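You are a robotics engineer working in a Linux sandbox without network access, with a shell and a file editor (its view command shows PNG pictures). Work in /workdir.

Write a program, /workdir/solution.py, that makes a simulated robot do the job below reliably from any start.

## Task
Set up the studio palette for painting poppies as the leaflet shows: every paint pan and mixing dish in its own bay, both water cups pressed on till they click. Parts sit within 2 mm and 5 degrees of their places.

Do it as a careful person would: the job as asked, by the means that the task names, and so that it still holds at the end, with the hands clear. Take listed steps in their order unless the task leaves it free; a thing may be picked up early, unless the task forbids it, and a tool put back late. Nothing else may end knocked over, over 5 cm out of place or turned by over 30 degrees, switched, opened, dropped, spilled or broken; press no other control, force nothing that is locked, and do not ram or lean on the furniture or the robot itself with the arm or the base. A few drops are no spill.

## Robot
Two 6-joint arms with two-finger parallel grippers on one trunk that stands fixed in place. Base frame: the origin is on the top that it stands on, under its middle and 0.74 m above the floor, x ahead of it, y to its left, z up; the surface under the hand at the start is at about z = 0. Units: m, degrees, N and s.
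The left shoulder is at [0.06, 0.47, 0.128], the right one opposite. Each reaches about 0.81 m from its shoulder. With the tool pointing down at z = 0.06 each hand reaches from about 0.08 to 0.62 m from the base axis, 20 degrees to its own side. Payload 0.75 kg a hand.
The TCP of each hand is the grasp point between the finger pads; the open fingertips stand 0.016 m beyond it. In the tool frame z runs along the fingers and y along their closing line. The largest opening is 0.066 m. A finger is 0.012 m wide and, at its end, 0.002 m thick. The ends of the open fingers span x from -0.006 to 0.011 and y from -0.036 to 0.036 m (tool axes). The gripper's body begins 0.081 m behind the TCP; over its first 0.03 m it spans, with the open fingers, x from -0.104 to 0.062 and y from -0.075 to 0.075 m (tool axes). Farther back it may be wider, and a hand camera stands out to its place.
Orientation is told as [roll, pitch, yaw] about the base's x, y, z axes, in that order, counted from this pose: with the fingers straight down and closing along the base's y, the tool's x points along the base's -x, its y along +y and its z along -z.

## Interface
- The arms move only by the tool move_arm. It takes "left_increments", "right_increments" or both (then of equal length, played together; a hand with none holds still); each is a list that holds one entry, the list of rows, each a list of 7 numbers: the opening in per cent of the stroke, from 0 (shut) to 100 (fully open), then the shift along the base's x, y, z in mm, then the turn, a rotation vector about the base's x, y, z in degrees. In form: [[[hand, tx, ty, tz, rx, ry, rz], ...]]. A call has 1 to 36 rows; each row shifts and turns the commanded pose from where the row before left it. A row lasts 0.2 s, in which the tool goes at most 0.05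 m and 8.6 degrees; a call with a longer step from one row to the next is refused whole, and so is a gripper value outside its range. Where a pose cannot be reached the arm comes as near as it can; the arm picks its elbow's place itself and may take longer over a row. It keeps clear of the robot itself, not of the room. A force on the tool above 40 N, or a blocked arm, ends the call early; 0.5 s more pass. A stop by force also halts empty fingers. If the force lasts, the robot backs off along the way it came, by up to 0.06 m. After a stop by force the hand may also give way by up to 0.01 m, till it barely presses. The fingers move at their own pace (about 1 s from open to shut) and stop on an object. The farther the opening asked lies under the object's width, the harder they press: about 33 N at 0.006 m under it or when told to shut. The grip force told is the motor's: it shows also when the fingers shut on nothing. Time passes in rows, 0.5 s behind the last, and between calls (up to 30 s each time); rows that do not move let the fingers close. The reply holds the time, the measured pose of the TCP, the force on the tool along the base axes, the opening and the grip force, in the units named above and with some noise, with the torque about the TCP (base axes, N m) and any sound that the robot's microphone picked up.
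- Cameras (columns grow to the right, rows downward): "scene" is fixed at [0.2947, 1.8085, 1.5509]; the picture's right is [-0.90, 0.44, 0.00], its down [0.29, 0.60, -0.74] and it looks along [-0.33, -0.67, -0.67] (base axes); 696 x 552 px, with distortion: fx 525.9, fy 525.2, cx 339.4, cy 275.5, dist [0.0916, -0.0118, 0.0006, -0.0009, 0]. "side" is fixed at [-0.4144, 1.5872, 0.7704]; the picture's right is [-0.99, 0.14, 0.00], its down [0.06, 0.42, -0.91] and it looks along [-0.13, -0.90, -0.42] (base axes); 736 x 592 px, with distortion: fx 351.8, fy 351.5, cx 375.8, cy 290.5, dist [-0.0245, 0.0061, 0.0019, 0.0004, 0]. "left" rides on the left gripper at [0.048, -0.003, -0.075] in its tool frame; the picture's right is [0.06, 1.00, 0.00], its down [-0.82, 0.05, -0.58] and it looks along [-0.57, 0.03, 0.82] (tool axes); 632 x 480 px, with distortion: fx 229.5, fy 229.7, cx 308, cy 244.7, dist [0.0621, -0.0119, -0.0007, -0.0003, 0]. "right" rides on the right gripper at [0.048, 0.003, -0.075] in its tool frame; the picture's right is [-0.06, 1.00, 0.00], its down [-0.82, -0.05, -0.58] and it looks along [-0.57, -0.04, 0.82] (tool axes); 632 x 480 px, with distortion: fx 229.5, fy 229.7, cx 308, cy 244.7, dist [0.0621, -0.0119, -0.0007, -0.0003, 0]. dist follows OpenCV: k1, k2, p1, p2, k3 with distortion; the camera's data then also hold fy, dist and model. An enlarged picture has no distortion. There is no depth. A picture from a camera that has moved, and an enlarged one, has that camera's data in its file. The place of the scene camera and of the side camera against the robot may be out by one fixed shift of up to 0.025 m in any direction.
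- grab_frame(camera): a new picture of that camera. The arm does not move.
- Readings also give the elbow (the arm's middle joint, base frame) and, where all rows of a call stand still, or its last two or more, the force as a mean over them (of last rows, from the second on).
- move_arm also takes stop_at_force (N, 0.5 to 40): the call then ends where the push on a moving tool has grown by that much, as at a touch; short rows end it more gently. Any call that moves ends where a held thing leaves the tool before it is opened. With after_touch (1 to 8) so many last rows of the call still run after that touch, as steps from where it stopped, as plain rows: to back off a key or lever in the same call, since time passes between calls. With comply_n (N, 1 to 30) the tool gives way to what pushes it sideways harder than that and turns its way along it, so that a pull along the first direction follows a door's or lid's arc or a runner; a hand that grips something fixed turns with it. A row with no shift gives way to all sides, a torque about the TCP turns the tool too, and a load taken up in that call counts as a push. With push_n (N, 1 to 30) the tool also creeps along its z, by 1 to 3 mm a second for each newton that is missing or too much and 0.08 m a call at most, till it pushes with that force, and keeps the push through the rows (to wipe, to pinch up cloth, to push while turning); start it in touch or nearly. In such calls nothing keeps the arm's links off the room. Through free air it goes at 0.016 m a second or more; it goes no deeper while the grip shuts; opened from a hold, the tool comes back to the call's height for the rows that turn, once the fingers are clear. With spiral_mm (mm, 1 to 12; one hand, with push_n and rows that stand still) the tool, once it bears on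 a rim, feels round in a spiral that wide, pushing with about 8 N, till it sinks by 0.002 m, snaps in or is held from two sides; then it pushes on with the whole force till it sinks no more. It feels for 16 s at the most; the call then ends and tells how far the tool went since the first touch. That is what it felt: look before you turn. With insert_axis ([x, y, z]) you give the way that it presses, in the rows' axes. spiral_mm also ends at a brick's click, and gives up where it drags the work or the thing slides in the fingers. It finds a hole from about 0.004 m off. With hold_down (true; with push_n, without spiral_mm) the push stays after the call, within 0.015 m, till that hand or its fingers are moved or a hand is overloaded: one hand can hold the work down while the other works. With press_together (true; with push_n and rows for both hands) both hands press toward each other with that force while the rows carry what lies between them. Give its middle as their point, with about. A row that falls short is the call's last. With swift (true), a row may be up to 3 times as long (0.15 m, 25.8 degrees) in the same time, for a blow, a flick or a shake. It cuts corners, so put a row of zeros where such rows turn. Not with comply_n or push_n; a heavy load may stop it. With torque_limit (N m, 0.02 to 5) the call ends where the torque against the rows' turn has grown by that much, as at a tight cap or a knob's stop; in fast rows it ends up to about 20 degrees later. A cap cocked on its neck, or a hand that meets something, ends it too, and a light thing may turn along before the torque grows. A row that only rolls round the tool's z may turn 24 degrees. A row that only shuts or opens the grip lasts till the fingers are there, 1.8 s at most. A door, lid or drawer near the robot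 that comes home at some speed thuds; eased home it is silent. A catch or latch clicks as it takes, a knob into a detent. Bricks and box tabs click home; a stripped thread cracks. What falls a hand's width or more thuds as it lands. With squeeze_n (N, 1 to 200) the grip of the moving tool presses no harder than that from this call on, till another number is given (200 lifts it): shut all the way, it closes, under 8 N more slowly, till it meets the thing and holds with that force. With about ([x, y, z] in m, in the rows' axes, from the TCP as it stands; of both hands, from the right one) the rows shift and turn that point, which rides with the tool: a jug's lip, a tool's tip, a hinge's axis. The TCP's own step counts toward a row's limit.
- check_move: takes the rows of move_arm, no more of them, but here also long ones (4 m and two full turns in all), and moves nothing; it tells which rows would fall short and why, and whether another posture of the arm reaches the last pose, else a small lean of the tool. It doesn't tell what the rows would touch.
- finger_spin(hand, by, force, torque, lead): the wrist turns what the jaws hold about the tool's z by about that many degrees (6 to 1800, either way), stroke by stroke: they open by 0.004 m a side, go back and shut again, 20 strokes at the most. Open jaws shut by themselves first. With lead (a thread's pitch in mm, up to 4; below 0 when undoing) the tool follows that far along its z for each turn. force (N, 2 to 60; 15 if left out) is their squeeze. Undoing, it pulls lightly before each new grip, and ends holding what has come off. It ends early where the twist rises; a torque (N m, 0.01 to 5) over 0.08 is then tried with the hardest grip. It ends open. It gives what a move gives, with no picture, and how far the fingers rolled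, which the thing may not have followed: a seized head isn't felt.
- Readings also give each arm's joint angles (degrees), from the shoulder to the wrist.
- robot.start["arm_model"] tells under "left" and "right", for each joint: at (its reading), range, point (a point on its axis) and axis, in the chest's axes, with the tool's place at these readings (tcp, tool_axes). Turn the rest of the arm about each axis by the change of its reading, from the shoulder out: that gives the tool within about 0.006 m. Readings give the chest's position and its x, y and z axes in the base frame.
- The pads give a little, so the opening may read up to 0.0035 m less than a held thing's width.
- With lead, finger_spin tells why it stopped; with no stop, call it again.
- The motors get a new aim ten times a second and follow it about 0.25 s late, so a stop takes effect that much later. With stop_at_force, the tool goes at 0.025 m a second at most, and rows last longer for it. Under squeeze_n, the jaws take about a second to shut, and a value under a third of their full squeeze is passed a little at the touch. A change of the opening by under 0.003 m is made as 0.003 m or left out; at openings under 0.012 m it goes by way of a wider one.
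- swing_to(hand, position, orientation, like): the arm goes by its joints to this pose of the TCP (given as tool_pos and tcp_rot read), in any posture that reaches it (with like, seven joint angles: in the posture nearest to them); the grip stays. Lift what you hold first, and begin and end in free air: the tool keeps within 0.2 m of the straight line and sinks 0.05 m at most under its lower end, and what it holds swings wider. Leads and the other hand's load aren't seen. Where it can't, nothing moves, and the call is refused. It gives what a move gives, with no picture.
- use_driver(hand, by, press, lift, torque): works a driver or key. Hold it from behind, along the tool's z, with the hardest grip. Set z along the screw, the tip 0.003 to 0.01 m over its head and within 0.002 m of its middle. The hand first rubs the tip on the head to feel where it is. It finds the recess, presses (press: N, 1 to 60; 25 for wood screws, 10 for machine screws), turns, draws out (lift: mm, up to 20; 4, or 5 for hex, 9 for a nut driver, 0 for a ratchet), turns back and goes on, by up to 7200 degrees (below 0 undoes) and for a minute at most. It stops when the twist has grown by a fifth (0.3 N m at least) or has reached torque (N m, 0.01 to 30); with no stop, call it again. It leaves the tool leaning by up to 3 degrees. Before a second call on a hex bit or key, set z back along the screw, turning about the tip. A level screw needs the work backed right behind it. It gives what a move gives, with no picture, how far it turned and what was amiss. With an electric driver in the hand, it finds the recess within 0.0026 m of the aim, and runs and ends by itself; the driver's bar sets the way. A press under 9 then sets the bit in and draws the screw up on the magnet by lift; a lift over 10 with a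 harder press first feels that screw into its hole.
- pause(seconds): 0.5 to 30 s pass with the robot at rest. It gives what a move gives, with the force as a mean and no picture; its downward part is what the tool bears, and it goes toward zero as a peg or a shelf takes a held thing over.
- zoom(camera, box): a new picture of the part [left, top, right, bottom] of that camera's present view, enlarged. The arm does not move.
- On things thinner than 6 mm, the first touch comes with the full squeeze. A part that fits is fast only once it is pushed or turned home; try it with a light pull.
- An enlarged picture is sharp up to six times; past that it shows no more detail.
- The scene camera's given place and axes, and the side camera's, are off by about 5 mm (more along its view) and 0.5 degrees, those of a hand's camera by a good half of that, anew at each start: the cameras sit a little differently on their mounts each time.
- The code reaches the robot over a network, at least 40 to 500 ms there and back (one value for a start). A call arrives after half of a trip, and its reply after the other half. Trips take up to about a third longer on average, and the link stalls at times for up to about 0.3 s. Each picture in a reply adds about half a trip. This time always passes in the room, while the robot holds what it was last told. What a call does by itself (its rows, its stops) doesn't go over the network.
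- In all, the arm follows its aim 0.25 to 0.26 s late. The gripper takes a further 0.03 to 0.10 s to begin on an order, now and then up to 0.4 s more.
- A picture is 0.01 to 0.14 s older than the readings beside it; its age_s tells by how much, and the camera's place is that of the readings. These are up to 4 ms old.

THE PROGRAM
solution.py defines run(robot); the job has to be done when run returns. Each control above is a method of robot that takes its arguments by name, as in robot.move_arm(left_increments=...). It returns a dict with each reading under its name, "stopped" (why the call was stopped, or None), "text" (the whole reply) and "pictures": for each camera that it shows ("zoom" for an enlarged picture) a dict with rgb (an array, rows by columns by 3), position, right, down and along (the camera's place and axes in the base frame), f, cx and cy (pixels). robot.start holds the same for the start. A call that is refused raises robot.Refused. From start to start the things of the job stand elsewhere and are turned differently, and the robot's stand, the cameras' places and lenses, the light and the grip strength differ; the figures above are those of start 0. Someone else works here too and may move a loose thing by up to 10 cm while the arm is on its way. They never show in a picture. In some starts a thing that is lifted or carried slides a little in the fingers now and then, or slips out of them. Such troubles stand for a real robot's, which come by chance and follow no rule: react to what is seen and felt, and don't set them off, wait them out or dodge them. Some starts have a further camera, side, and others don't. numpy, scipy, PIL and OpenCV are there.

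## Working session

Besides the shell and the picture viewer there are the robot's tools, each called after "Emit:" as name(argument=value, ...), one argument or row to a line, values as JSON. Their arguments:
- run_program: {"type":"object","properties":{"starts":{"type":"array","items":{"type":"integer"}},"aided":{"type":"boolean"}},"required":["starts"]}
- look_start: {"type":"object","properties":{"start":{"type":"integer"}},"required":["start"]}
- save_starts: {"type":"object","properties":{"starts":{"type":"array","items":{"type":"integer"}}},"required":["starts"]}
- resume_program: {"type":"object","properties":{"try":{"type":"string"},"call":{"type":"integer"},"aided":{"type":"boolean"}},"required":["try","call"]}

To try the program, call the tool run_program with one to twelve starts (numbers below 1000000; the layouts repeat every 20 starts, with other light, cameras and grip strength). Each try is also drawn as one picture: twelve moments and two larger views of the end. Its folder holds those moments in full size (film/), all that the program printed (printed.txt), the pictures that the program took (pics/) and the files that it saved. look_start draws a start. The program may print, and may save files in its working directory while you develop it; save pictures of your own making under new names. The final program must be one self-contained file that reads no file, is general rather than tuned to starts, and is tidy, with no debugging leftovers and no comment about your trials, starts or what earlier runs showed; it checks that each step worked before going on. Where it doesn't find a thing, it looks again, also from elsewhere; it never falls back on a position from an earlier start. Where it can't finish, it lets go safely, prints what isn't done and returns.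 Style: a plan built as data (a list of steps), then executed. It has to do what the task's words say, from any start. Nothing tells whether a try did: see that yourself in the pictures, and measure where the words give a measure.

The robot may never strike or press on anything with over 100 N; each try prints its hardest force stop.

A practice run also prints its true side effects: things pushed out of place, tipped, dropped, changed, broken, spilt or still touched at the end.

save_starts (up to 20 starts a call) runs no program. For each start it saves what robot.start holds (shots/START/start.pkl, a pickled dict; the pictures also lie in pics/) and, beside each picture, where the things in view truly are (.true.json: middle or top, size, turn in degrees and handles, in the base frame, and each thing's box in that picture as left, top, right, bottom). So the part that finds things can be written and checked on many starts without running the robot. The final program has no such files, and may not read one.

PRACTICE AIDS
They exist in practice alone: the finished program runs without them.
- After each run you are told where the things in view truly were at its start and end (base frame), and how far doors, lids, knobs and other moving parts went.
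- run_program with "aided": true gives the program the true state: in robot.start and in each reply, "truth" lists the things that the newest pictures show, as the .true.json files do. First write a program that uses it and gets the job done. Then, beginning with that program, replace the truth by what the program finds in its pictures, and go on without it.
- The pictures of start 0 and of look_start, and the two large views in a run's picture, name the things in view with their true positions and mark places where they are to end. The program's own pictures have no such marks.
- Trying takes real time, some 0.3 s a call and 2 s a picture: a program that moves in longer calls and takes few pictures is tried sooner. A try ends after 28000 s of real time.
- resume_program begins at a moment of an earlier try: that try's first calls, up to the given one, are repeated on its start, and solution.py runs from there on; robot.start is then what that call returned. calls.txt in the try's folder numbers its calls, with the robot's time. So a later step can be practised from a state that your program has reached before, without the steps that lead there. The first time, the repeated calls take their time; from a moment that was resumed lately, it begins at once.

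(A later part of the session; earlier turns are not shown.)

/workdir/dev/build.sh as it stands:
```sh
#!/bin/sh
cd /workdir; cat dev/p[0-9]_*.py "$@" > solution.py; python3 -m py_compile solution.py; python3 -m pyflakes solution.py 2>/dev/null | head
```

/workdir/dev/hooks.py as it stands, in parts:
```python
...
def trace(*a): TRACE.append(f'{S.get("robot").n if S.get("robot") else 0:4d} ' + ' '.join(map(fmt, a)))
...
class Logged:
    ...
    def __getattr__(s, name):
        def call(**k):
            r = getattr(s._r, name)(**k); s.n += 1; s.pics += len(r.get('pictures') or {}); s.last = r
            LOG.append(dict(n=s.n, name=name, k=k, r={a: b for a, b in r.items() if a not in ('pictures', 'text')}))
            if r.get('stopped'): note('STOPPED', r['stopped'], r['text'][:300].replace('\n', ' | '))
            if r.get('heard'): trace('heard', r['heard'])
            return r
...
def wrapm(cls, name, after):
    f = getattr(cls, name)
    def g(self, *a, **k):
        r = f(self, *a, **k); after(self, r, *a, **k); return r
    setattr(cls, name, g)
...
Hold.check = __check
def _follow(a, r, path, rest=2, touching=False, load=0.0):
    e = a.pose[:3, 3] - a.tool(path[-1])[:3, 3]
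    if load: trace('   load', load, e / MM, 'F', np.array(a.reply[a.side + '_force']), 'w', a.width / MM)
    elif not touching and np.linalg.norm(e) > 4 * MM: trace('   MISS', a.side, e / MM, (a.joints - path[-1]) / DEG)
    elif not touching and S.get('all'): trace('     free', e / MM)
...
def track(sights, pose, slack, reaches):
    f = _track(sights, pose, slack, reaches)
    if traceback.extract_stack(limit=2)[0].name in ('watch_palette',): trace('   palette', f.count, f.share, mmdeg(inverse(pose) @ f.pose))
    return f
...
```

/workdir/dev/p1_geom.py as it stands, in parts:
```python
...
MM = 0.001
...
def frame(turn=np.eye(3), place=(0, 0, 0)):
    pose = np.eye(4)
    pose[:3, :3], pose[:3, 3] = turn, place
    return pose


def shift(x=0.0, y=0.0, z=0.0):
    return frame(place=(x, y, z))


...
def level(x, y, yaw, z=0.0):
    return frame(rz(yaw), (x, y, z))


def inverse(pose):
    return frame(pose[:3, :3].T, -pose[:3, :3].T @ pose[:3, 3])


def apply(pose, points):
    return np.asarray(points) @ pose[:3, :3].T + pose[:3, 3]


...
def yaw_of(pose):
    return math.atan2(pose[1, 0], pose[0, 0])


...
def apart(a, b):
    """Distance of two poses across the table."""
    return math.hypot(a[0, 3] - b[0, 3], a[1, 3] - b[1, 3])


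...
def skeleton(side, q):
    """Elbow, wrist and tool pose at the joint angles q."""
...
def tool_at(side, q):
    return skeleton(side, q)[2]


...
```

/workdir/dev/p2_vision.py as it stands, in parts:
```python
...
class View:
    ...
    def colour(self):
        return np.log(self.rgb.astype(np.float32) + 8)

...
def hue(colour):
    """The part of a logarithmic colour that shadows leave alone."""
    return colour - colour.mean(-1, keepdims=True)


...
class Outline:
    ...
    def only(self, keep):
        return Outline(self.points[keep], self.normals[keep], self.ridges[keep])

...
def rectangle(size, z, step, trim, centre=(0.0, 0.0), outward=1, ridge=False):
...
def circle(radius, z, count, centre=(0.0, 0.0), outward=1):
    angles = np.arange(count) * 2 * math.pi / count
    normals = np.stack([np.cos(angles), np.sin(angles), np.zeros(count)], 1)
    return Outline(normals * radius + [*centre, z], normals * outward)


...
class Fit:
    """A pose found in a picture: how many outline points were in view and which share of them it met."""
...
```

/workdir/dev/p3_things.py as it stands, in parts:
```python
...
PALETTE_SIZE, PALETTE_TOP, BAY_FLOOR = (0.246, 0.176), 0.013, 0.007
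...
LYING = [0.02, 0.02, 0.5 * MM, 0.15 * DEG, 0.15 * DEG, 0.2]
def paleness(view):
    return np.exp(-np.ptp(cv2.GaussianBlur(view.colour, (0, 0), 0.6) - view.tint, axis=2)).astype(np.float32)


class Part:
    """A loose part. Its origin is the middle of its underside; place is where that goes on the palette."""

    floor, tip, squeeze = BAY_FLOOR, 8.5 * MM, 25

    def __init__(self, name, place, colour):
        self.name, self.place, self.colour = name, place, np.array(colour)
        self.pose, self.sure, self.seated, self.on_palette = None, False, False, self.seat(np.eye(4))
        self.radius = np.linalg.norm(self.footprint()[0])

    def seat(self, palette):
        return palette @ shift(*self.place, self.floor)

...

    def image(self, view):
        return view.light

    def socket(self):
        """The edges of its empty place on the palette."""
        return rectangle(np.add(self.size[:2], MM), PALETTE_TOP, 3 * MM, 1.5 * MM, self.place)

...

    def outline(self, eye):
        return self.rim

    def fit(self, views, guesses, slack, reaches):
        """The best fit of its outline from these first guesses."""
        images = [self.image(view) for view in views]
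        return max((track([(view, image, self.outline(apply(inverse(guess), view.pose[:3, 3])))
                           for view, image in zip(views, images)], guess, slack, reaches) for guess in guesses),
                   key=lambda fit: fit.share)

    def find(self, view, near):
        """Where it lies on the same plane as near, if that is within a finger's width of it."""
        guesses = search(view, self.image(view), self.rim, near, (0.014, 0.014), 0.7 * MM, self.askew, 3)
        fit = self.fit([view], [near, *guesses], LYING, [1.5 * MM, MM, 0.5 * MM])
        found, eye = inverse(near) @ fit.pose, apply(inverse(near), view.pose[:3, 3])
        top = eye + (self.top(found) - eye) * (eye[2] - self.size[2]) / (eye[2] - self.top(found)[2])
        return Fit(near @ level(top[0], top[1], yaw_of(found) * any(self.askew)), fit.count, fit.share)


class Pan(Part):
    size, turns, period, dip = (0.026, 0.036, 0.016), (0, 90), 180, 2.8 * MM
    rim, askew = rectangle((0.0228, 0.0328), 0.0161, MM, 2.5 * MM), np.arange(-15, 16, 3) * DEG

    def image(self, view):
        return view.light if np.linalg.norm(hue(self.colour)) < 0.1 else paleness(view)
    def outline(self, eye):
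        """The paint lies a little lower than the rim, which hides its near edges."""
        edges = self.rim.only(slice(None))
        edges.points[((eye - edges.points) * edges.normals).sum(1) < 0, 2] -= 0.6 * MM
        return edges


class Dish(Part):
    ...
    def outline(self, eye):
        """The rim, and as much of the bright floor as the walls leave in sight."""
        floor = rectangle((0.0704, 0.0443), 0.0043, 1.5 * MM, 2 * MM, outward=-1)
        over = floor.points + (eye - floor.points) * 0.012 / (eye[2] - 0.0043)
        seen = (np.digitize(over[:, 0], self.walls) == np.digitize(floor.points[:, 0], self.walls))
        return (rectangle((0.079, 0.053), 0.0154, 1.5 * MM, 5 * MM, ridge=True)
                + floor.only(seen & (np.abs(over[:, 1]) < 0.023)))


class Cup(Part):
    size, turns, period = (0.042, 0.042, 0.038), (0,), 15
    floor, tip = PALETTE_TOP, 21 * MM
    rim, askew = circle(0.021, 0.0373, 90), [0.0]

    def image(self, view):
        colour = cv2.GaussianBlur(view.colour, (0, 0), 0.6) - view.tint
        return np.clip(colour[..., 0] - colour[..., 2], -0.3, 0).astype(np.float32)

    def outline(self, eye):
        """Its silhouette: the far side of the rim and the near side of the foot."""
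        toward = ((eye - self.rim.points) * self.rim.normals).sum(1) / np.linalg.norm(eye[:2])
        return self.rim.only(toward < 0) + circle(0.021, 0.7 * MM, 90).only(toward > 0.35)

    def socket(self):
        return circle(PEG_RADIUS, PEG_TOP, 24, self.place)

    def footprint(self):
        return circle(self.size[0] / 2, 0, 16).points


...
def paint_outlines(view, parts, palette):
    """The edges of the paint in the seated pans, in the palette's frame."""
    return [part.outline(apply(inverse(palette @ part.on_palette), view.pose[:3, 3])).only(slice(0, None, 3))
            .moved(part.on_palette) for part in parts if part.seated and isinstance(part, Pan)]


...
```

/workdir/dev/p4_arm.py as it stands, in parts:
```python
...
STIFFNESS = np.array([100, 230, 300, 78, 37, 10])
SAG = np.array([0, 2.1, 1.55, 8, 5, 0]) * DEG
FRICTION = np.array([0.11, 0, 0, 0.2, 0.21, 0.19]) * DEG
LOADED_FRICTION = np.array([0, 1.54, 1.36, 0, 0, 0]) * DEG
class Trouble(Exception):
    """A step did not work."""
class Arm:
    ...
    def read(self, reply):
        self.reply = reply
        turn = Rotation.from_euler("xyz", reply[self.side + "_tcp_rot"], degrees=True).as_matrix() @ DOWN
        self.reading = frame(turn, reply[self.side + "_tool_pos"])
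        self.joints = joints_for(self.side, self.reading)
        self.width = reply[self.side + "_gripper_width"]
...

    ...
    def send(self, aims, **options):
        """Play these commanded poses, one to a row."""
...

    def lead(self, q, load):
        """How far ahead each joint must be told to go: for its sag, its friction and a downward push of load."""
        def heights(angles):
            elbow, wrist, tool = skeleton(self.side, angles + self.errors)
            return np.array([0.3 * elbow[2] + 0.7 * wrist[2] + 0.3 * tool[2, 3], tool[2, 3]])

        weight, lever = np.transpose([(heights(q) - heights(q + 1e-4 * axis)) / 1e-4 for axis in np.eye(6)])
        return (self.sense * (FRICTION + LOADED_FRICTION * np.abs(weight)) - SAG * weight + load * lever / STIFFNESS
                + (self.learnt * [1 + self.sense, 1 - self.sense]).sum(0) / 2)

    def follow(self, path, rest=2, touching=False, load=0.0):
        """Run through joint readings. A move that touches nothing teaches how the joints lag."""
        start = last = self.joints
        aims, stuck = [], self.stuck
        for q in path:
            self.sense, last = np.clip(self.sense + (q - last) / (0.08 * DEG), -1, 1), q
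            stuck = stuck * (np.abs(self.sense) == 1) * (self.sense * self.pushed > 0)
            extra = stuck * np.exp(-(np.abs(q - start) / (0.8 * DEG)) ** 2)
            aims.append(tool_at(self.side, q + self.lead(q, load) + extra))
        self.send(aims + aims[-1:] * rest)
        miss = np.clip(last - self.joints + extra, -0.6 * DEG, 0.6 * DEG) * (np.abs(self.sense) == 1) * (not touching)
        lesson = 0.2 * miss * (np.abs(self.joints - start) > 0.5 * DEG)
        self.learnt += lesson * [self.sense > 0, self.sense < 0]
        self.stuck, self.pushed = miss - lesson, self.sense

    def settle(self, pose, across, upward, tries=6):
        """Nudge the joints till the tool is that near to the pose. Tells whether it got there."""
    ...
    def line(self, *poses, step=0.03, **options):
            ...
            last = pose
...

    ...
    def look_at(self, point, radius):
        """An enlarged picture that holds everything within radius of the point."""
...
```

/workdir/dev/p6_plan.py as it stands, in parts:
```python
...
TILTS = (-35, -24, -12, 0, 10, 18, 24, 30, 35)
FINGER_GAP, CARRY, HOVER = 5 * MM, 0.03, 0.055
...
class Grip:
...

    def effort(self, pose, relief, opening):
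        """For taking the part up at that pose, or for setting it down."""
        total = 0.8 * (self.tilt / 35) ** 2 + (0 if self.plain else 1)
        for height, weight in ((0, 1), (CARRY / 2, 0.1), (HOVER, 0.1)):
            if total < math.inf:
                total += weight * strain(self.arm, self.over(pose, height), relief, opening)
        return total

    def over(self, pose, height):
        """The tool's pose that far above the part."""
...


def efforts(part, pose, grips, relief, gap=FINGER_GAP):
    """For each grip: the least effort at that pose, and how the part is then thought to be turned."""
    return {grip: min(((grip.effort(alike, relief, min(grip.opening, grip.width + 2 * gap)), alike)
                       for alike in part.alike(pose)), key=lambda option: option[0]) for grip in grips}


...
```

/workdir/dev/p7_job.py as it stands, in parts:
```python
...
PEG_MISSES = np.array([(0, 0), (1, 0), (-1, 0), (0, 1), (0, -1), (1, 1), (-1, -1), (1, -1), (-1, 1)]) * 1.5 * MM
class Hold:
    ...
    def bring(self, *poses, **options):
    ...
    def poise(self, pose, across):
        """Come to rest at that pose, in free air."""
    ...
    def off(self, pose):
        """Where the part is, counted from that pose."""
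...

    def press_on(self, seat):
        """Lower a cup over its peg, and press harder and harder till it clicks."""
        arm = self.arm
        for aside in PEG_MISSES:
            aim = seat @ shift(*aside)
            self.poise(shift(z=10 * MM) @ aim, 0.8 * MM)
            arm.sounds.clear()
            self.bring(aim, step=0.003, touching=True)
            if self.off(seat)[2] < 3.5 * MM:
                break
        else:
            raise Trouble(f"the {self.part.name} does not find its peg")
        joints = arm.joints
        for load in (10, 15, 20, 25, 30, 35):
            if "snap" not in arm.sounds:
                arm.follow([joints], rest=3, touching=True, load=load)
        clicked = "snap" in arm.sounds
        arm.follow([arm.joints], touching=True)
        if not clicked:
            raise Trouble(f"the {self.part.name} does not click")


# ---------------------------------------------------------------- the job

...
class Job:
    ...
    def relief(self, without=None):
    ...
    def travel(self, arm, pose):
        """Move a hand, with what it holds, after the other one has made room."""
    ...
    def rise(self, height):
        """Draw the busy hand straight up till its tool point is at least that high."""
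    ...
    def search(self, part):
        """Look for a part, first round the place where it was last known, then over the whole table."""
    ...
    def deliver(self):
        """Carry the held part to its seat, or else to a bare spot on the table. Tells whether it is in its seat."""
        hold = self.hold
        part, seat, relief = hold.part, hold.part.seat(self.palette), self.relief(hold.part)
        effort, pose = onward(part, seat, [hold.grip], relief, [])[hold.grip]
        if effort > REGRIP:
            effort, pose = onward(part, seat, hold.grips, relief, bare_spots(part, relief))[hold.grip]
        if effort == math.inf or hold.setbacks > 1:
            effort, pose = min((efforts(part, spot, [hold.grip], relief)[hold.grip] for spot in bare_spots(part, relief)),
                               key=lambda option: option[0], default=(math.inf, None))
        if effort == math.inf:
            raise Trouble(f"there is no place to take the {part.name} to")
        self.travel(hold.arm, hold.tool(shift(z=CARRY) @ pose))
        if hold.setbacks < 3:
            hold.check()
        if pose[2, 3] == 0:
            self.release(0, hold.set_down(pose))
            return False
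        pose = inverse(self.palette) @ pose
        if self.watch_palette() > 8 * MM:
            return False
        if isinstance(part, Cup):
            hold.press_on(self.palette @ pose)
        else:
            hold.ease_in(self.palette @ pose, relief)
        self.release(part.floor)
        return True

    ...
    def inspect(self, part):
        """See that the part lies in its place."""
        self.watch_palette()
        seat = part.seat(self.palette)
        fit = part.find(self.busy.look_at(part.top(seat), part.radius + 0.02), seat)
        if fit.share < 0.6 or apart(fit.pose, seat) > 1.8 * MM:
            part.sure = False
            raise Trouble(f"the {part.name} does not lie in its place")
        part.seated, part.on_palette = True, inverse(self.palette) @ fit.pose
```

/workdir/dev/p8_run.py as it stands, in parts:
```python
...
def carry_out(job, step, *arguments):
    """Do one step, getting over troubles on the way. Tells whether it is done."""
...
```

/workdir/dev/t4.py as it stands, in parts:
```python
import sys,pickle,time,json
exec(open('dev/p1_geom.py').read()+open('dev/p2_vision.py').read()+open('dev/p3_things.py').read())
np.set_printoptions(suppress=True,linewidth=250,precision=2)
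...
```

```bash
cd /workdir; python3 - <<'E'
import re
def sub(path, old, new, count=1):
    s=open(path).read(); assert old in s, (path, old); open(path,'w').write(s.replace(old,new,count))
p='dev/p3_things.py'
sub(p,'''    def image(self, view):
        return view.light

    def socket''','''    def images(self, view):
        return [view.light]

    def socket''')
sub(p,'''    def outline(self, eye):
        return self.rim

    def fit(self, views, guesses, slack, reaches):
        """The best fit of its outline from these first guesses."""
        images = [self.image(view) for view in views]
        return max((track([(view, image, self.outline(apply(inverse(guess), view.pose[:3, 3])))
                           for view, image in zip(views, images)], guess, slack, reaches) for guess in guesses),
                   key=lambda fit: fit.share)

    def find(self, view, near):
        """Where it lies on the same plane as near, if that is within a finger's width of it."""
        guesses = search(view, self.image(view), self.rim, near, (0.014, 0.014), 0.7 * MM, self.askew, 3)
        fit = self.fit([view], [near, *guesses], LYING, [1.5 * MM, MM, 0.5 * MM])
        found, eye = inverse(near) @ fit.pose, apply(inverse(near), view.pose[:3, 3])
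        top = eye + (self.top(found) - eye) * (eye[2] - self.size[2]) / (eye[2] - self.top(found)[2])
        return Fit(near @ level(top[0], top[1], yaw_of(found) * any(self.askew)), fit.count, fit.share)
''','''    def fit(self, views, guesses, slack, reaches):
        """The best fit of its outlines from these first guesses."""
        layers = [self.images(view) for view in views]

        def sights(guess):
            return [(view, *pair) for view, images in zip(views, layers)
                    for pair in zip(images, self.outlines(apply(inverse(guess), view.pose[:3, 3])))]

        return max((track(sights(guess), guess, slack, reaches) for guess in guesses), key=lambda fit: fit.share)

    def spot(self, view, near, slack):
        guesses = search(view, self.images(view)[0], self.rim, near, (0.014, 0.014), 0.7 * MM, self.askew, 3)
        return self.fit([view], [near, *guesses], slack, [1.5 * MM, MM, 0.5 * MM])

    def find(self, view, near):
        """Where it lies on the same plane as near, if that is within a finger's width of it."""
        fit = self.spot(view, near, LYING)
        found, eye = inverse(near) @ fit.pose, apply(inverse(near), view.pose[:3, 3])
        top = eye + (self.top(found) - eye) * (eye[2] - self.size[2]) / (eye[2] - self.top(found)[2])
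        return Fit(near @ level(top[0], top[1], yaw_of(found)), fit.count, fit.share)
''')
sub(p,'''    def image(self, view):
        return view.light if np.linalg.norm(hue(self.colour)) < 0.1 else paleness(view)

    def outline(self, eye):''','''    def images(self, view):
        return [view.light if np.linalg.norm(hue(self.colour)) < 0.1 else paleness(view)]

    def outlines(self, eye):''')
sub(p,'''0, 2] -= 0.6 * MM
        return edges
''','''0, 2] -= 0.6 * MM
        return [edges]
''')
sub(p,'''    def outline(self, eye):
        """The rim, and as much''','''    def outlines(self, eye):
        """The rim, and as much''')
sub(p,'''        return (rectangle((0.079, 0.053), 0.0154, 1.5 * MM, 5 * MM, ridge=True)
                + floor.only(seen & (np.abs(over[:, 1]) < 0.023)))''','''        return [rectangle((0.079, 0.053), 0.0154, 1.5 * MM, 5 * MM, ridge=True)
                + floor.only(seen & (np.abs(over[:, 1]) < 0.023))]''')
s=open(p).read(); a=s.index('    floor, tip = PALETTE_TOP, 21 * MM'); b=s.index('    def socket(self):\n        return circle(PEG')
s=s[:a]+'''    floor, tip, play = PALETTE_TOP, 18 * MM, 2.8 * MM
    rim, askew = circle(0.0184, 0.0372, 90), [0.0]

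    def images(self, view):
        return [view.colour[..., 2].copy(), view.colour[..., 0].copy()]

    def outlines(self, eye):
        """The mouth shows in the blue; the far side of the rim and the near side of the wall show in the red."""
        rim, wall = circle(0.021, 0.0372, 90), circle(0.0208, 0.0065, 90)
        toward = rim.normals @ eye
        return [self.rim, rim.only(toward < -0.35 * math.hypot(eye[0], eye[1])) + wall.only(toward > 0.027)]

    def find(self, view, near):
        """Where it stands, and how high, which the size of its mouth tells."""
        return self.spot(view, near, [0.02, 0.02, 2 * MM, 1e-4, 1e-4, 1e-4])

'''+s[b:]
s=s.replace("floor, tip, squeeze = BAY_FLOOR, 8.5 * MM, 25","floor, tip, play, squeeze = BAY_FLOOR, 8.5 * MM, 1.8 * MM, 25")
s=s.replace("part.outline(apply(inverse(palette @ part.on_palette), view.pose[:3, 3])).only","part.outlines(apply(inverse(palette @ part.on_palette), view.pose[:3, 3]))[0].only")
s=s.replace("self.pose, self.sure, self.seated, self.on_palette = None, False, False, self.seat(np.eye(4))","self.pose, self.on_palette = None, self.seat(np.eye(4))\n        self.sure = self.seated = self.clicked = False")
open(p,'w').write(s)

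p='dev/p4_arm.py'
sub(p,'''    def lead(self, q, load):
        """How far ahead each joint must be told to go: for its sag, its friction and a downward push of load."""
        def heights(angles):
            elbow, wrist, tool = skeleton(self.side, angles + self.errors)
            return np.array([0.3 * elbow[2] + 0.7 * wrist[2] + 0.3 * tool[2, 3], tool[2, 3]])

        weight, lever = np.transpose([(heights(q) - heights(q + 1e-4 * axis)) / 1e-4 for axis in np.eye(6)])
        return (self.sense * (FRICTION + LOADED_FRICTION * np.abs(weight)) - SAG * weight + load * lever / STIFFNESS
                + (self.learnt * [1 + self.sense, 1 - self.sense]).sum(0) / 2)

    def follow(self, path, rest=2, touching=False, load=0.0):''','''    def levers(self, q):
        """For each joint, the lever of the arm's weight and that of a downward push of the tool."""
        def heights(angles):
            elbow, wrist, tool = skeleton(self.side, angles + self.errors)
            return np.array([0.3 * elbow[2] + 0.7 * wrist[2] + 0.3 * tool[2, 3], tool[2, 3]])

        return np.transpose([(heights(q) - heights(q + 1e-4 * axis)) / 1e-4 for axis in np.eye(6)])

    def lead(self, q):
        """How far ahead each joint must be told to go, for its sag and its friction."""
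        weight = self.levers(q)[0]
        return (self.sense * (FRICTION + LOADED_FRICTION * np.abs(weight)) - SAG * weight
                + (self.learnt * [1 + self.sense, 1 - self.sense]).sum(0) / 2)

    def push(self, load):
        """Bear straight down with that force on what the tool rests on."""
        q, lever = self.joints, self.levers(self.joints)[1]
        self.sense, self.stuck = np.clip(lever / 0.05, -1, 1), np.zeros(6)
        self.send([tool_at(self.side, q + self.lead(q) + load * lever / STIFFNESS)] * 4)

    def follow(self, path, rest=2, touching=False):''')
sub(p,"q + self.lead(q, load) + extra","q + self.lead(q) + extra")

p='dev/p6_plan.py'
sub(p,'''    def effort(self, pose, relief, opening):''','''    def effort(self, pose, relief, opening):''')
sub(p,'''def efforts(part, pose, grips''','''class Wedge(Grip):
    """A way to press a cup down: with the fingertips in its mouth, so that their backs bear on the rim."""

    def __init__(self, arm, cup, tilt):
        super().__init__(arm, cup, 0, tilt)
        axes, self.opening = self.tool[:3, :3], 0.023
        self.tool = frame(axes, [0, 0, cup.size[2]] - axes @ [0.003, 0, 0.010])


def efforts(part, pose, grips''')

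p='dev/p7_job.py'
s=open(p).read(); a=s.index('    def press_on(self, seat):'); b=s.index('# ---------------------------------------------------------------- the job')
s=s[:a]+'''    def slip_on(self, seat):
        """Lower a cup over its peg."""
        for aside in PEG_MISSES:
            aim = seat @ shift(*aside)
            self.poise(shift(z=10 * MM) @ aim, 0.8 * MM)
            self.bring(aim, step=0.003, touching=True)
            if self.off(seat)[2] < 3.5 * MM:
                return
        raise Trouble(f"the {self.part.name} does not find its peg")


'''+s[b:]
s=s.replace("hold.press_on(","hold.slip_on(")
s=s.replace("apart(fit.pose, seat) > 1.8 * MM:","np.linalg.norm((fit.pose - seat)[:3, 3]) > part.play:")
s=s.rstrip('\n')+'''

    def press(self, cup):
        """Press a cup that stands on its peg, harder and harder till it clicks."""
        wedges = [Wedge(arm, cup, tilt) for arm in self.arms for tilt in TILTS]
        options = efforts(cup, cup.seat(self.palette), wedges, self.relief(cup))
        wedge = min(wedges, key=lambda option: options[option][0] + (option.arm is not self.busy))
        arm, pose = wedge.arm, options[wedge][1]
        arm.opening = wedge.opening
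        self.travel(arm, wedge.over(pose, CARRY))
        fit = cup.find(arm.look_at(cup.top(pose), cup.radius + 0.02), pose)
        if fit.share < 0.6:
            raise Trouble(f"the {cup.name} is not where it was")
        arm.line(wedge.over(fit.pose, 11 * MM), step=0.01)
        arm.settle(wedge.over(fit.pose, 11 * MM), MM, 2 * MM)
        arm.sounds.clear()
        arm.line(wedge.over(fit.pose, -2 * MM), step=0.003, touching=True)
        try:
            for load in (5, 10, 15, 20, 25, 30, 35):
                if "snap" not in arm.sounds:
                    arm.push(load)
        finally:
            cup.clicked = "snap" in arm.sounds
        self.rise(arm.pose[2, 3] + HOVER)
        if not cup.clicked:
            raise Trouble(f"the {cup.name} does not click")
        self.inspect(cup)
'''
open(p,'w').write(s)

p='dev/hooks.py'
sub(p,"r['text'][:300].replace('\\n', ' | '))","np.array(r['left_force']), np.array(r['right_force']), r.get('heard'))")
sub(p,"def _follow(a, r, path, rest=2, touching=False, load=0.0):","wrapm(Arm, 'push', lambda a, r, load: trace('   load', load, a.pose[:3, 3] / MM, 'F', np.array(a.reply[a.side + '_force']), 'w', a.width / MM))\ndef _follow(a, r, path, rest=2, touching=False):")
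sub(p,"""    if load: trace('   load', load, e / MM, 'F', np.array(a.reply[a.side + '_force']), 'w', a.width / MM)
    elif not""","""    if touching and 'press' in [f.name for f in traceback.extract_stack(limit=5)]: trace('   touch', e / MM, a.pose[:3, 3] / MM, 'F', np.array(a.reply[a.side + '_force']), 'w', a.width / MM)
    elif not""")
E
cat > dev/x_cups.py <<'E'
def _run(robot):
    job = Job(robot)
    plan = [job.get_bearings] 
    carry_out(job, job.get_bearings)
    for cup in job.parts[12:]:
        if carry_out(job, job.seat, cup): carry_out(job, job.press, cup)
    carry_out(job, job.clear_hands)
E
sh dev/build.sh dev/hooks.py dev/x_cups.py
```

```text
(no output)
```

Emit:
run_program(
  starts=[6,3,1,4],
  aided=true,
)

```text
start 6: the program ran to its end; ended at 317 s after 144 calls; force stops 0; side effects: none; picture: runs/019_start6/film.png
truly, at the start (base frame, m): studio palette middle [0.309, 0.02, 0.01], turned -2.0 degrees; scarlet paint pan middle [0.329, -0.165, 0.008], turned 46.0 degrees; rose paint pan middle [0.454, 0.371, 0.008], turned -101.0 degrees; sienna paint pan middle [0.193, 0.261, 0.008], turned 97.0 degrees; orange paint pan middle [0.402, -0.245, 0.008], turned -84.0 degrees; lemon paint pan middle [0.238, 0.169, 0.008], turned 146.0 degrees; grey paint pan middle [0.147, -0.326, 0.008], turned -175.0 degrees; ultramarine paint pan middle [0.189, -0.153, 0.008], turned -139.0 degrees; turquoise paint pan middle [0.35, 0.352, 0.008], turned 124.0 degrees; sap green paint pan middle [0.449, 0.296, 0.008], turned -11.0 degrees; violet paint pan middle [0.332, -0.229, 0.008], turned 130.0 degrees; plain mixing dish middle [0.458, 0.194, 0.008], turned -1.0 degrees; divided mixing dish middle [0.509, -0.351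, 0.008], turned 137.0 degrees; clip-on water cup middle [0.608, 0.266, 0.019], turned 155.0 degrees; clip-on water cup middle [0.145, -0.22, 0.019], turned 140.0 degrees; palette leaflet middle [0.642, -0.015, 0.133], turned -90.0 degrees
truly, at the end (base frame, m): studio palette middle [0.308, 0.02, 0.01], turned -2.0 degrees; scarlet paint pan middle [0.329, -0.165, 0.008], turned 46.0 degrees; rose paint pan middle [0.454, 0.371, 0.008], turned -101.0 degrees; sienna paint pan middle [0.193, 0.261, 0.008], turned 97.0 degrees; orange paint pan middle [0.402, -0.245, 0.008], turned -84.0 degrees; lemon paint pan middle [0.238, 0.169, 0.008], turned 146.0 degrees; grey paint pan middle [0.147, -0.326, 0.008], turned -175.0 degrees; ultramarine paint pan middle [0.189, -0.153, 0.008], turned -139.0 degrees; turquoise paint pan middle [0.35, 0.352, 0.008], turned 124.0 degrees; sap green paint pan middle [0.449, 0.296, 0.008], turned -11.0 degrees; violet paint pan middle [0.332, -0.229, 0.008], turned 130.0 degrees; plain mixing dish middle [0.458, 0.194, 0.008], turned -1.0 degrees; divided mixing dish middle [0.509, -0.351, 0.008], turned 137.0 degrees; clip-on water cup middle [0.405, 0.056, 0.032], turned 97.0 degrees; clip-on water cup middle [0.402, -0.024, 0.032], turned 31.0 degrees; medium poppy stem middle [0.446, 0.452, 0.076], turned -90.0 degrees
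 144 END seated 2 pics 53 t 316.60 real 266.17 MB 534 cpu 38.26

start 3: the program ran to its end; ended at 373 s after 161 calls; force stops 0; side effects: none; picture: runs/019_start3/film.png
truly, at the start (base frame, m): studio palette middle [0.195, -0.014, 0.01], turned -170.0 degrees; scarlet paint pan middle [0.287, -0.343, 0.008], turned -169.0 degrees; rose paint pan middle [0.471, -0.021, 0.008], turned 9.0 degrees; sienna paint pan middle [0.453, 0.126, 0.008], turned -10.0 degrees; orange paint pan middle [0.385, 0.012, 0.008], turned 136.0 degrees; lemon paint pan middle [0.496, 0.215, 0.008], turned -148.0 degrees; grey paint pan middle [0.49, -0.142, 0.008], turned -148.0 degrees; ultramarine paint pan middle [0.411, -0.266, 0.008], turned 173.0 degrees; turquoise paint pan middle [0.134, 0.199, 0.008], turned -45.0 degrees; sap green paint pan middle [0.228, 0.177, 0.008], turned -129.0 degrees; violet paint pan middle [0.284, -0.435, 0.008], turned 123.0 degrees; plain mixing dish middle [0.346, 0.367, 0.008], turned -20.0 degrees; divided mixing dish middle [0.512, -0.293, 0.008], turned 164.0 degrees; clip-on water cup middle [0.411, -0.097, 0.019], turned 9.0 degrees; clip-on water cup middle [0.354, -0.193, 0.019], turned -55.0 degrees; palette leaflet middle [0.642, -0.011, 0.133], turned -92.0 degrees
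truly, at the end (base frame, m): studio palette middle [0.195, -0.016, 0.01], turned -169.0 degrees; scarlet paint pan middle [0.287, -0.343, 0.008], turned -169.0 degrees; rose paint pan middle [0.471, -0.021, 0.008], turned 9.0 degrees; sienna paint pan middle [0.453, 0.126, 0.008], turned -10.0 degrees; orange paint pan middle [0.385, 0.012, 0.008], turned 136.0 degrees; lemon paint pan middle [0.496, 0.215, 0.008], turned -148.0 degrees; grey paint pan middle [0.49, -0.142, 0.008], turned -148.0 degrees; ultramarine paint pan middle [0.411, -0.266, 0.008], turned 173.0 degrees; turquoise paint pan middle [0.134, 0.199, 0.008], turned -45.0 degrees; sap green paint pan middle [0.228, 0.177, 0.008], turned -129.0 degrees; violet paint pan middle [0.284, -0.435, 0.008], turned 123.0 degrees; plain mixing dish middle [0.346, 0.367, 0.008], turned -20.0 degrees; divided mixing dish middle [0.512, -0.293, 0.008], turned 164.0 degrees; clip-on water cup middle [0.094, 0.005, 0.032], turned -71.0 degrees; clip-on water cup middle [0.109, -0.074, 0.032], turned 134.0 degrees; medium poppy stem middle [0.446, 0.452, 0.076], turned -90.0 degrees
Trouble: the second water cup is not where it was
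 161 END seated 2 pics 59 t 373.30 real 312.88 MB 474 cpu 43.86

start 1: the program ran to its end; ended at 335 s after 155 calls; force stops 0; side effects: none; picture: runs/019_start1/film.png
truly, at the start (base frame, m): studio palette middle [0.432, -0.019, 0.01], turned -87.0 degrees; scarlet paint pan middle [0.209, -0.094, 0.008], turned 166.0 degrees; rose paint pan middle [0.476, 0.372, 0.008], turned -17.0 degrees; sienna paint pan middle [0.451, 0.17, 0.008], turned 7.0 degrees; orange paint pan middle [0.309, -0.221, 0.008], turned -81.0 degrees; lemon paint pan middle [0.373, 0.195, 0.008], turned -18.0 degrees; grey paint pan middle [0.127, -0.214, 0.008], turned 96.0 degrees; ultramarine paint pan middle [0.269, -0.072, 0.008], turned -38.0 degrees; turquoise paint pan middle [0.28, 0.01, 0.008], turned 20.0 degrees; sap green paint pan middle [0.22, 0.064, 0.008], turned -20.0 degrees; violet paint pan middle [0.288, -0.281, 0.008], turned -157.0 degrees; plain mixing dish middle [0.563, 0.298, 0.008], turned 14.0 degrees; divided mixing dish middle [0.316, -0.398, 0.008], turned -3.0 degrees; clip-on water cup middle [0.165, 0.179, 0.019], turned -143.0 degrees; clip-on water cup middle [0.475, -0.25, 0.019], turned -4.0 degrees; palette leaflet middle [0.642, -0.015, 0.133], turned -90.0 degrees
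truly, at the end (base frame, m): studio palette middle [0.432, -0.02, 0.01], turned -88.0 degrees; scarlet paint pan middle [0.209, -0.094, 0.008], turned 166.0 degrees; rose paint pan middle [0.476, 0.372, 0.008], turned -17.0 degrees; sienna paint pan middle [0.451, 0.17, 0.008], turned 7.0 degrees; orange paint pan middle [0.309, -0.221, 0.008], turned -81.0 degrees; lemon paint pan middle [0.373, 0.195, 0.008], turned -18.0 degrees; grey paint pan middle [0.127, -0.214, 0.008], turned 96.0 degrees; ultramarine paint pan middle [0.269, -0.072, 0.008], turned -38.0 degrees; turquoise paint pan middle [0.28, 0.01, 0.008], turned 20.0 degrees; sap green paint pan middle [0.22, 0.064, 0.008], turned -20.0 degrees; violet paint pan middle [0.288, -0.281, 0.008], turned -157.0 degrees; plain mixing dish middle [0.563, 0.298, 0.008], turned 14.0 degrees; divided mixing dish middle [0.316, -0.398, 0.008], turned -3.0 degrees; clip-on water cup middle [0.396, -0.116, 0.032], turned 141.0 degrees; clip-on water cup middle [0.476, -0.113, 0.032], turned -32.0 degrees; medium poppy stem middle [0.446, 0.452, 0.076], turned -90.0 degrees
Trouble: the first water cup is not where it was
 155 END seated 2 pics 59 t 334.60 real 271.17 MB 474 cpu 42.12

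start 4: the program ran to its end; ended at 337 s after 158 calls; force stops 0; side effects: pal cup0 is still touched; picture: runs/019_start4/film.png
truly, at the start (base frame, m): studio palette middle [0.343, -0.036, 0.01], turned 8.0 degrees; scarlet paint pan middle [0.46, -0.331, 0.008], turned 166.0 degrees; rose paint pan middle [0.403, 0.145, 0.008], turned 113.0 degrees; sienna paint pan middle [0.48, 0.156, 0.008], turned 40.0 degrees; orange paint pan middle [0.163, -0.357, 0.008], turned 115.0 degrees; lemon paint pan middle [0.172, 0.273, 0.008], turned 89.0 degrees; grey paint pan middle [0.347, -0.297, 0.008], turned -74.0 degrees; ultramarine paint pan middle [0.361, -0.192, 0.008], turned 9.0 degrees; turquoise paint pan middle [0.279, 0.26, 0.008], turned -45.0 degrees; sap green paint pan middle [0.486, 0.263, 0.008], turned 171.0 degrees; violet paint pan middle [0.23, -0.311, 0.008], turned 71.0 degrees; plain mixing dish middle [0.599, 0.281, 0.008], turned 61.0 degrees; divided mixing dish middle [0.446, -0.239, 0.008], turned -5.0 degrees; clip-on water cup middle [0.238, 0.19, 0.019], turned 66.0 degrees; clip-on water cup middle [0.105, -0.181, 0.019], turned 61.0 degrees; palette leaflet middle [0.647, -0.059, 0.133], turned -90.0 degrees
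truly, at the end (base frame, m): studio palette middle [0.342, -0.037, 0.01], turned 8.0 degrees; scarlet paint pan middle [0.46, -0.331, 0.008], turned 166.0 degrees; rose paint pan middle [0.403, 0.145, 0.008], turned 113.0 degrees; sienna paint pan middle [0.48, 0.156, 0.008], turned 40.0 degrees; orange paint pan middle [0.163, -0.357, 0.008], turned 115.0 degrees; lemon paint pan middle [0.172, 0.273, 0.008], turned 89.0 degrees; grey paint pan middle [0.347, -0.297, 0.008], turned -74.0 degrees; ultramarine paint pan middle [0.361, -0.192, 0.008], turned 9.0 degrees; turquoise paint pan middle [0.279, 0.26, 0.008], turned -45.0 degrees; sap green paint pan middle [0.486, 0.263, 0.008], turned 171.0 degrees; violet paint pan middle [0.23, -0.311, 0.008], turned 71.0 degrees; plain mixing dish middle [0.599, 0.281, 0.008], turned 61.0 degrees; divided mixing dish middle [0.446, -0.239, 0.008], turned -5.0 degrees; clip-on water cup middle [0.327, 0.439, 0.278], turned -179.0 degrees; clip-on water cup middle [0.442, -0.063, 0.032], turned -30.0 degrees; medium poppy stem middle [0.446, 0.452, 0.076], turned -90.0 degrees
Trouble: the first water cup does not click
Trouble: the first water cup does not click
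Trouble: the first water cup is not where it was
Trouble: the first water cup is not where it was
Trouble: the first water cup is not where it was
Trouble: the first water cup is not where it was
 158 END seated 2 pics 56 t 336.80 real 292.99 MB 533 cpu 39.66
```

```bash
cd /workdir; for s in 4 6; do echo == $s; grep -A200 "grip first water" runs/019_start$s/trace.txt | cut -c1-130 | head -75; done
```

```text
== 4
  76 grip first water cup left 10 42.00 True [238.0 192.0 0.0 0.0 0.0 45.0]
  78    fit first water cup 157 1.00 [-0.3 -0.1 0.4 0.0 0.0 0.0]
  79    settle True [-0.1 -1.2 -0.0]
  80    settle True [-0.3 -1.2 1.1]
  82    fit first water cup 142 0.97 [0.0 0.6 0.3 0.0 -0.0 -0.0]
  82    fit first water cup 142 0.98 [0.0 0.1 -0.0 0.1 -0.0 0.0]
  82   held [0.3 0.9 0.5 0.2 -0.1 -0.0] w 40.50
  85    fit first water cup 144 0.97 [0.0 0.0 -0.0 0.0 -0.0 0.0]
  85    fit first water cup 144 0.97 [0.1 0.0 -0.1 0.0 -0.1 0.0]
  86    palette 297 0.99 [-0.1 0.3 0.2 -0.0 -0.0 0.0]
  87    bring [-1.2 -1.1 -2.0] [-0.2 0.2 -0.2] z 7.99 F [0.5 -2.3 4.3]
  89    settle True [0.7 0.2 -0.8]
  90    bring [0.4 0.1 1.7] [0.1 -0.1 -0.1] z 1.73 F [2.7 -2.7 7.4]
  93    palette 393 0.95 [-0.2 -0.2 0.3 -0.0 -0.1 -0.0]
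  94    fit first water cup 158 0.90 [0.2 -0.4 1.7 0.0 0.0 0.0]
  96    fit first water cup 124 0.77 [0.1 0.1 2.3 0.0 0.0 0.0]
  97    settle True [0.3 0.0 -1.6]
  98    touch [0.0 0.4 1.2] [427.6 23.5 61.7] F [1.4 -2.2 3.7] w 23.20
  99    load 5 [427.4 23.7 60.6] F [1.8 -2.3 9.2] w 23.00
 100    load 10 [426.7 23.9 59.2] F [1.8 -2.4 15.4] w 22.70
 101    load 15 [426.2 24.2 59.1] F [-0.8 1.1 19.1] w 22.70
 102    load 20 [426.2 24.1 59.1] F [3.9 -6.1 26.5] w 22.70
 103    load 25 [426.1 24.0 59.3] F [-6.7 7.8 24.2] w 22.70
 104    load 30 [426.1 24.0 59.3] F [-1.9 3.5 32.8] w 22.70
 105    load 35 [426.1 23.9 59.1] F [-3.8 4.8 36.5] w 22.50
 106 TROUBLE the first water cup does not click
 108    fit first water cup 125 0.70 [-0.5 -0.6 1.9 0.0 -0.0 0.0]
 109    settle True [-0.5 -0.4 0.1]
 110    touch [-0.4 0.0 0.7] [428.1 23.4 60.7] F [-2.5 2.4 5.2] w 23.20
 111    load 5 [427.5 23.8 60.0] F [-6.6 8.3 7.6] w 22.70
 112    load 10 [427.0 24.3 59.2] F [5.9 -7.8 17.6] w 22.50
 113    load 15 [426.3 24.8 59.3] F [-6.2 6.3 17.8] w 22.30
 114    load 20 [426.5 25.1 59.1] F [-1.3 1.6 23.3] w 22.10
 115    load 25 [426.4 25.6 58.8] F [-2.0 2.8 27.4] w 22.00
 116    load 30 [426.4 25.6 58.7] F [4.9 -5.5 34.5] w 22.00
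 117    load 35 [426.0 25.8 58.7] F [-6.2 6.2 35.8] w 21.80
 118 TROUBLE the first water cup does not click
 120    fit first water cup 138 0.44 [5.3 -4.0 -0.7 -0.0 -0.0 -0.0]
 120 TROUBLE the first water cup is not where it was
 122    fit first water cup 139 0.45 [3.9 -4.2 -0.9 0.0 -0.0 0.0]
 122 TROUBLE the first water cup is not where it was
 124    fit first water cup 141 0.48 [3.1 8.4 -0.2 0.0 0.0 0.0]
 124 TROUBLE the first water cup is not where it was
 126    fit first water cup 140 0.48 [4.6 -4.2 -1.6 -0.0 -0.0 0.0]
 126 TROUBLE the first water cup is not where it was
 126 grip second water cup right 0 42.00 True [110.0 -180.0 0.0 0.0 0.0 0.0]
 129    fit second water cup 148 1.00 [-2.2 -0.7 0.0 0.0 0.0 0.0]
 130    settle True [0.4 -0.4 0.2]
 131    settle True [-0.5 0.1 0.3]
 133    fit second water cup 150 1.00 [0.1 -1.0 0.2 -0.0 -0.0 -0.0]
 133    fit second water cup 150 1.00 [-0.0 -0.0 0.0 -0.1 -0.0 -0.0]
 133   held [1.5 -0.6 0.9 -0.1 -0.0 0.2] w 41.00
 136    fit second water cup 151 0.92 [0.0 -0.0 -0.2 0.0 -0.0 0.0]
 136    fit second water cup 151 0.91 [0.0 -0.0 -0.2 0.0 -0.0 0.0]
 137    palette 194 0.93 [0.6 0.4 0.2 -0.1 -0.0 0.1]
 138    bring [1.0 0.0 -0.2] [-0.1 0.0 -0.1] z 9.82 F [-3.4 -3.3 2.5]
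 140    settle True [-0.0 0.2 -1.2]
 141    bring [-0.4 -0.3 2.0] [0.1 0.2 -0.1] z 1.98 F [1.4 2.4 7.7]
 144    palette 356 0.96 [0.1 -0.0 0.5 -0.1 -0.1 0.0]
 145    fit second water cup 149 0.72 [-0.1 -0.2 2.3 0.0 0.0 -0.0]
 146    MISS right [1.9 2.2 2.8] [-0.0 -0.2 -0.1 0.1 -0.7 -0.4]
 147    fit second water cup 150 0.66 [-0.0 0.5 2.8 0.0 0.0 -0.0]
 151    settle True [-0.2 0.2 0.4]
 152    touch [1.0 -0.2 -0.6] [445.7 -61.4 61.1] F [0.2 0.7 5.5] w 22.70
 153    load 5 [445.4 -61.8 59.7] F [7.5 7.0 11.1] w 22.10
 154 heard snap
 154    load 10 [444.3 -60.8 58.9] F [-6.3 -6.1 14.3] w 22.10
 156    palette 435 0.97 [-0.3 -0.3 0.6 -0.1 -0.1 -0.2]
 157    fit second water cup 146 0.79 [-0.1 -0.2 0.9 0.0 0.0 0.0]
 158 END seated 2 pics 56 t 336.80 real 292.99 MB 533 cpu 39.66
== 6
  76 grip first water cup left -12 42.00 True [604.0 270.0 0.0 0.0 0.0 120.0]
  78    fit first water cup 125 0.87 [-0.9 -2.5 0.0 0.0 0.0 -0.0]
  79    settle True [0.7 -0.4 -1.1]
  80    settle True [-0.4 -1.2 -0.3]
  82    fit first water cup 125 0.86 [-0.1 0.6 0.0 -0.0 0.0 -0.0]
  82    fit first water cup 125 0.86 [0.0 -0.0 -0.0 -0.0 0.0 -0.0]
  82   held [0.0 1.0 0.9 -0.1 -0.3 0.1] w 40.80
  85    fit first water cup 125 0.98 [0.0 -0.0 -0.0 0.0 0.0 -0.0]
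  85    fit first water cup 125 0.98 [-0.0 -0.0 -0.0 0.0 0.0 -0.0]
  86    palette 326 0.94 [-0.3 0.3 0.2 -0.0 0.1 0.1]
  87    bring [-0.1 1.1 -1.6] [0.2 0.0 -0.2] z 8.36 F [-0.4 -0.5 4.6]
  90    settle True [-0.1 0.3 -0.7]
  91    bring [-0.8 -0.9 6.2] [-0.2 0.1 0.1] z 6.24 F [-2.1 1.5 12.6]
  92    bring [-0.9 -0.6 0.9] [-0.3 0.0 0.0] z 10.93 F [3.7 -4.9 -6.0]
  94    settle True [0.5 0.2 1.0]
  95    bring [-0.1 -2.0 6.5] [-0.4 0.4 -0.0] z 6.55 F [5.9 -4.8 13.2]
  96    bring [-0.6 -0.4 1.6] [0.0 0.0 0.1] z 11.55 F [-5.8 5.1 -1.3]
  97    settle True [-0.1 -0.0 0.2]
  98    bring [0.5 -0.5 1.4] [0.2 0.0 -0.5] z 1.35 F [3.8 -1.1 8.8]
 101    palette 419 0.96 [0.1 -0.2 0.2 -0.0 0.1 -0.0]
 102    fit first water cup 125 0.98 [0.5 0.3 1.5 0.0 -0.0 0.0]
 105    fit first water cup 150 0.68 [-0.9 -0.5 2.3 0.0 0.0 0.0]
 106    settle True [-0.3 0.1 0.1]
 107    touch [0.1 -0.3 1.8] [403.9 60.4 63.1] F [0.9 -1.6 3.9] w 22.80
 108    load 5 [403.0 61.2 58.7] F [-8.4 9.8 3.3] w 22.40
 109    load 10 [402.9 60.9 58.2] F [0.6 -1.6 17.2] w 22.10
 110 heard snap
 110    load 15 [403.1 60.7 57.0] F [0.0 0.1 21.7] w 22.00
 112    palette 442 0.96 [0.4 0.7 0.1 -0.0 0.1 0.2]
 113    fit first water cup 151 0.78 [-0.0 -0.3 1.4 -0.0 -0.0 -0.0]
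 113 grip second water cup right 10 42.00 True [150.0 -222.0 0.0 0.0 0.0 180.0]
 116    fit second water cup 158 0.80 [2.8 -2.3 0.7 -0.0 -0.0 -0.0]
 117    settle True [0.8 -0.6 -0.0]
 118    settle True [-0.6 0.7 0.4]
 120    fit second water cup 144 0.94 [0.2 0.8 0.3 0.0 -0.0 -0.0]
 120    fit second water cup 143 0.94 [-0.0 0.0 0.0 0.1 -0.0 0.0]
 120   held [-1.0 -1.4 1.3 -0.0 0.0 -0.0] w 40.40
 123    fit second water cup 144 0.96 [-0.0 0.0 -0.0 0.0 -0.0 0.0]
 123    fit second water cup 144 0.95 [0.0 0.0 -0.0 0.0 -0.0 0.0]
 124    palette 313 0.96 [-0.5 0.0 0.3 -0.1 0.0 0.1]
 125    bring [-0.8 -0.7 -0.8] [-0.2 0.3 -0.1] z 9.15 F [1.3 1.4 4.1]
 127    settle True [-0.6 0.5 0.0]
 128    bring [2.1 0.3 6.9] [-0.2 -0.6 0.0] z 6.94 F [2.1 3.5 12.1]
 129    bring [-0.6 0.4 -1.1] [-0.1 0.1 0.2] z 8.88 F [-9.8 -14.2 -0.5]
 129    settle True [-0.6 -0.4 -1.1]
 130    bring [0.8 -1.3 1.6] [-0.1 -0.3 0.0] z 1.61 F [1.5 1.9 9.0]
 133    palette 422 0.99 [0.1 0.2 0.5 -0.0 0.0 -0.1]
 134    fit second water cup 156 0.87 [-0.1 0.6 1.6 -0.0 0.0 0.0]
 136    fit second water cup 157 0.75 [0.1 0.1 2.0 -0.0 0.0 0.0]
 137    settle True [0.2 -0.2 -0.9]
 138    touch [0.9 0.0 1.7] [404.3 -18.2 63.1] F [1.8 2.0 7.0] w 23.20
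 139    load 5 [403.8 -18.1 61.7] F [-1.6 -1.0 8.9] w 22.80
 140 heard snap
 140    load 10 [403.6 -17.4 60.2] F [-2.6 -2.9 11.9] w 22.60
 142    palette 521 0.99 [-0.6 -1.3 0.4 -0.1 0.0 -0.5]
 143    fit second water cup 156 0.88 [0.0 0.8 0.2 -0.0 -0.0 -0.0]
 144 END seated 2 pics 53 t 316.60 real 266.17 MB 534 cpu 38.26
```

```bash
cd /workdir; for s in 3 1; do echo == $s; grep -E "grip|load|touch|snap|bring|TROUBLE" runs/019_start$s/trace.txt | cut -c1-130 | head -75; done
```

```text
== 3
  76 grip first water cup right 0 42.00 True [356.0 -198.0 0.0 0.0 0.0 105.0]
  91    bring [-0.2 0.3 1.7] [-0.1 -0.2 -0.5] z 11.73 F [0.6 2.0 4.6]
  97    bring [-0.8 -0.3 1.5] [-0.1 -0.1 -0.0] z 1.53 F [1.8 3.7 8.9]
 105    touch [0.2 -0.3 0.8] [112.9 -73.4 61.4] F [-0.5 -1.7 4.4] w 22.40
 106    load 5 [113.1 -74.0 60.2] F [-0.7 -4.5 5.5] w 21.80
 107    load 10 [112.8 -73.9 59.7] F [0.0 3.7 15.6] w 21.80
 108 heard snap
 108    load 15 [112.7 -73.2 58.8] F [-0.6 -3.4 17.0] w 21.80
 111 grip second water cup right -12 42.00 True [414.0 -102.0 0.0 0.0 0.0 180.0]
 113 TROUBLE the second water cup is not where it was
 126 grip second water cup right -12 42.00 True [358.0 -134.0 0.0 0.0 0.0 120.0]
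 138    bring [0.5 -0.0 1.5] [-0.1 -0.1 -0.0] z 11.51 F [1.1 2.7 4.3]
 140    bring [0.7 0.3 1.5] [0.3 0.2 -0.1] z 1.48 F [3.9 11.3 10.2]
 150    touch [-0.7 0.3 1.7] [100.1 3.9 61.3] F [0.8 3.4 7.7] w 23.00
 151    load 5 [100.0 3.9 61.1] F [0.7 2.4 11.5] w 23.00
 152    load 10 [100.3 3.6 60.7] F [1.9 7.0 16.9] w 22.70
 153    load 15 [100.3 2.8 58.8] F [-2.1 -6.2 17.0] w 21.30
 154    load 20 [100.2 2.9 58.8] F [-2.3 -4.9 22.1] w 21.30
 155    load 25 [100.1 2.9 58.7] F [-0.1 3.6 31.9] w 21.30
 156    load 30 [100.1 3.0 58.7] F [-1.8 -5.8 33.0] w 21.30
 157 heard snap
 157    load 35 [99.9 4.0 58.1] F [-1.0 -2.5 38.6] w 21.60
== 1
  76 grip first water cup right 0 42.00 True [470.0 -250.0 0.0 0.0 0.0 180.0]
  79 TROUBLE the first water cup is not where it was
  90 grip first water cup right -12 42.00 True [512.0 -208.0 0.0 0.0 0.0 180.0]
 103    bring [-0.6 0.6 -0.2] [0.3 0.1 0.1] z 9.76 F [-0.6 0.1 3.8]
 104    bring [-1.0 -1.4 2.9] [-0.2 0.2 0.1] z 2.93 F [5.0 5.8 8.5]
 113    touch [0.2 -0.6 -0.1] [472.9 -118.7 62.0] F [1.3 2.1 5.5] w 22.70
 114    load 5 [472.0 -119.0 60.1] F [-8.0 -6.1 5.2] w 22.00
 115    load 10 [472.2 -118.8 58.3] F [-4.8 -3.1 12.5] w 21.10
 116 heard snap
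 116    load 15 [471.8 -117.1 58.0] F [5.1 5.2 23.4] w 21.10
 119 grip second water cup right 30 42.00 True [166.0 178.0 0.0 0.0 0.0 75.0]
 133    bring [2.0 -0.9 0.7] [0.1 0.1 -0.1] z 10.73 F [0.5 0.9 5.2]
 136    bring [1.3 2.7 6.9] [0.5 -0.8 1.0] z 6.93 F [0.1 2.3 12.3]
 137    bring [-0.3 -0.1 -0.0] [-0.1 0.0 -0.1] z 9.99 F [-0.2 0.4 -2.2]
 138    bring [1.9 0.5 2.7] [0.1 -0.1 0.1] z 2.68 F [0.0 0.8 6.7]
 148    touch [0.9 0.3 0.4] [396.5 -119.6 61.5] F [1.0 0.9 4.8] w 23.10
 149    load 5 [396.1 -119.7 60.7] F [-5.0 -5.1 8.7] w 22.90
 150    load 10 [395.9 -119.9 59.2] F [0.7 0.5 16.2] w 21.60
 151 heard snap
 151    load 15 [395.9 -118.5 58.3] F [4.0 5.0 24.7] w 22.00
```

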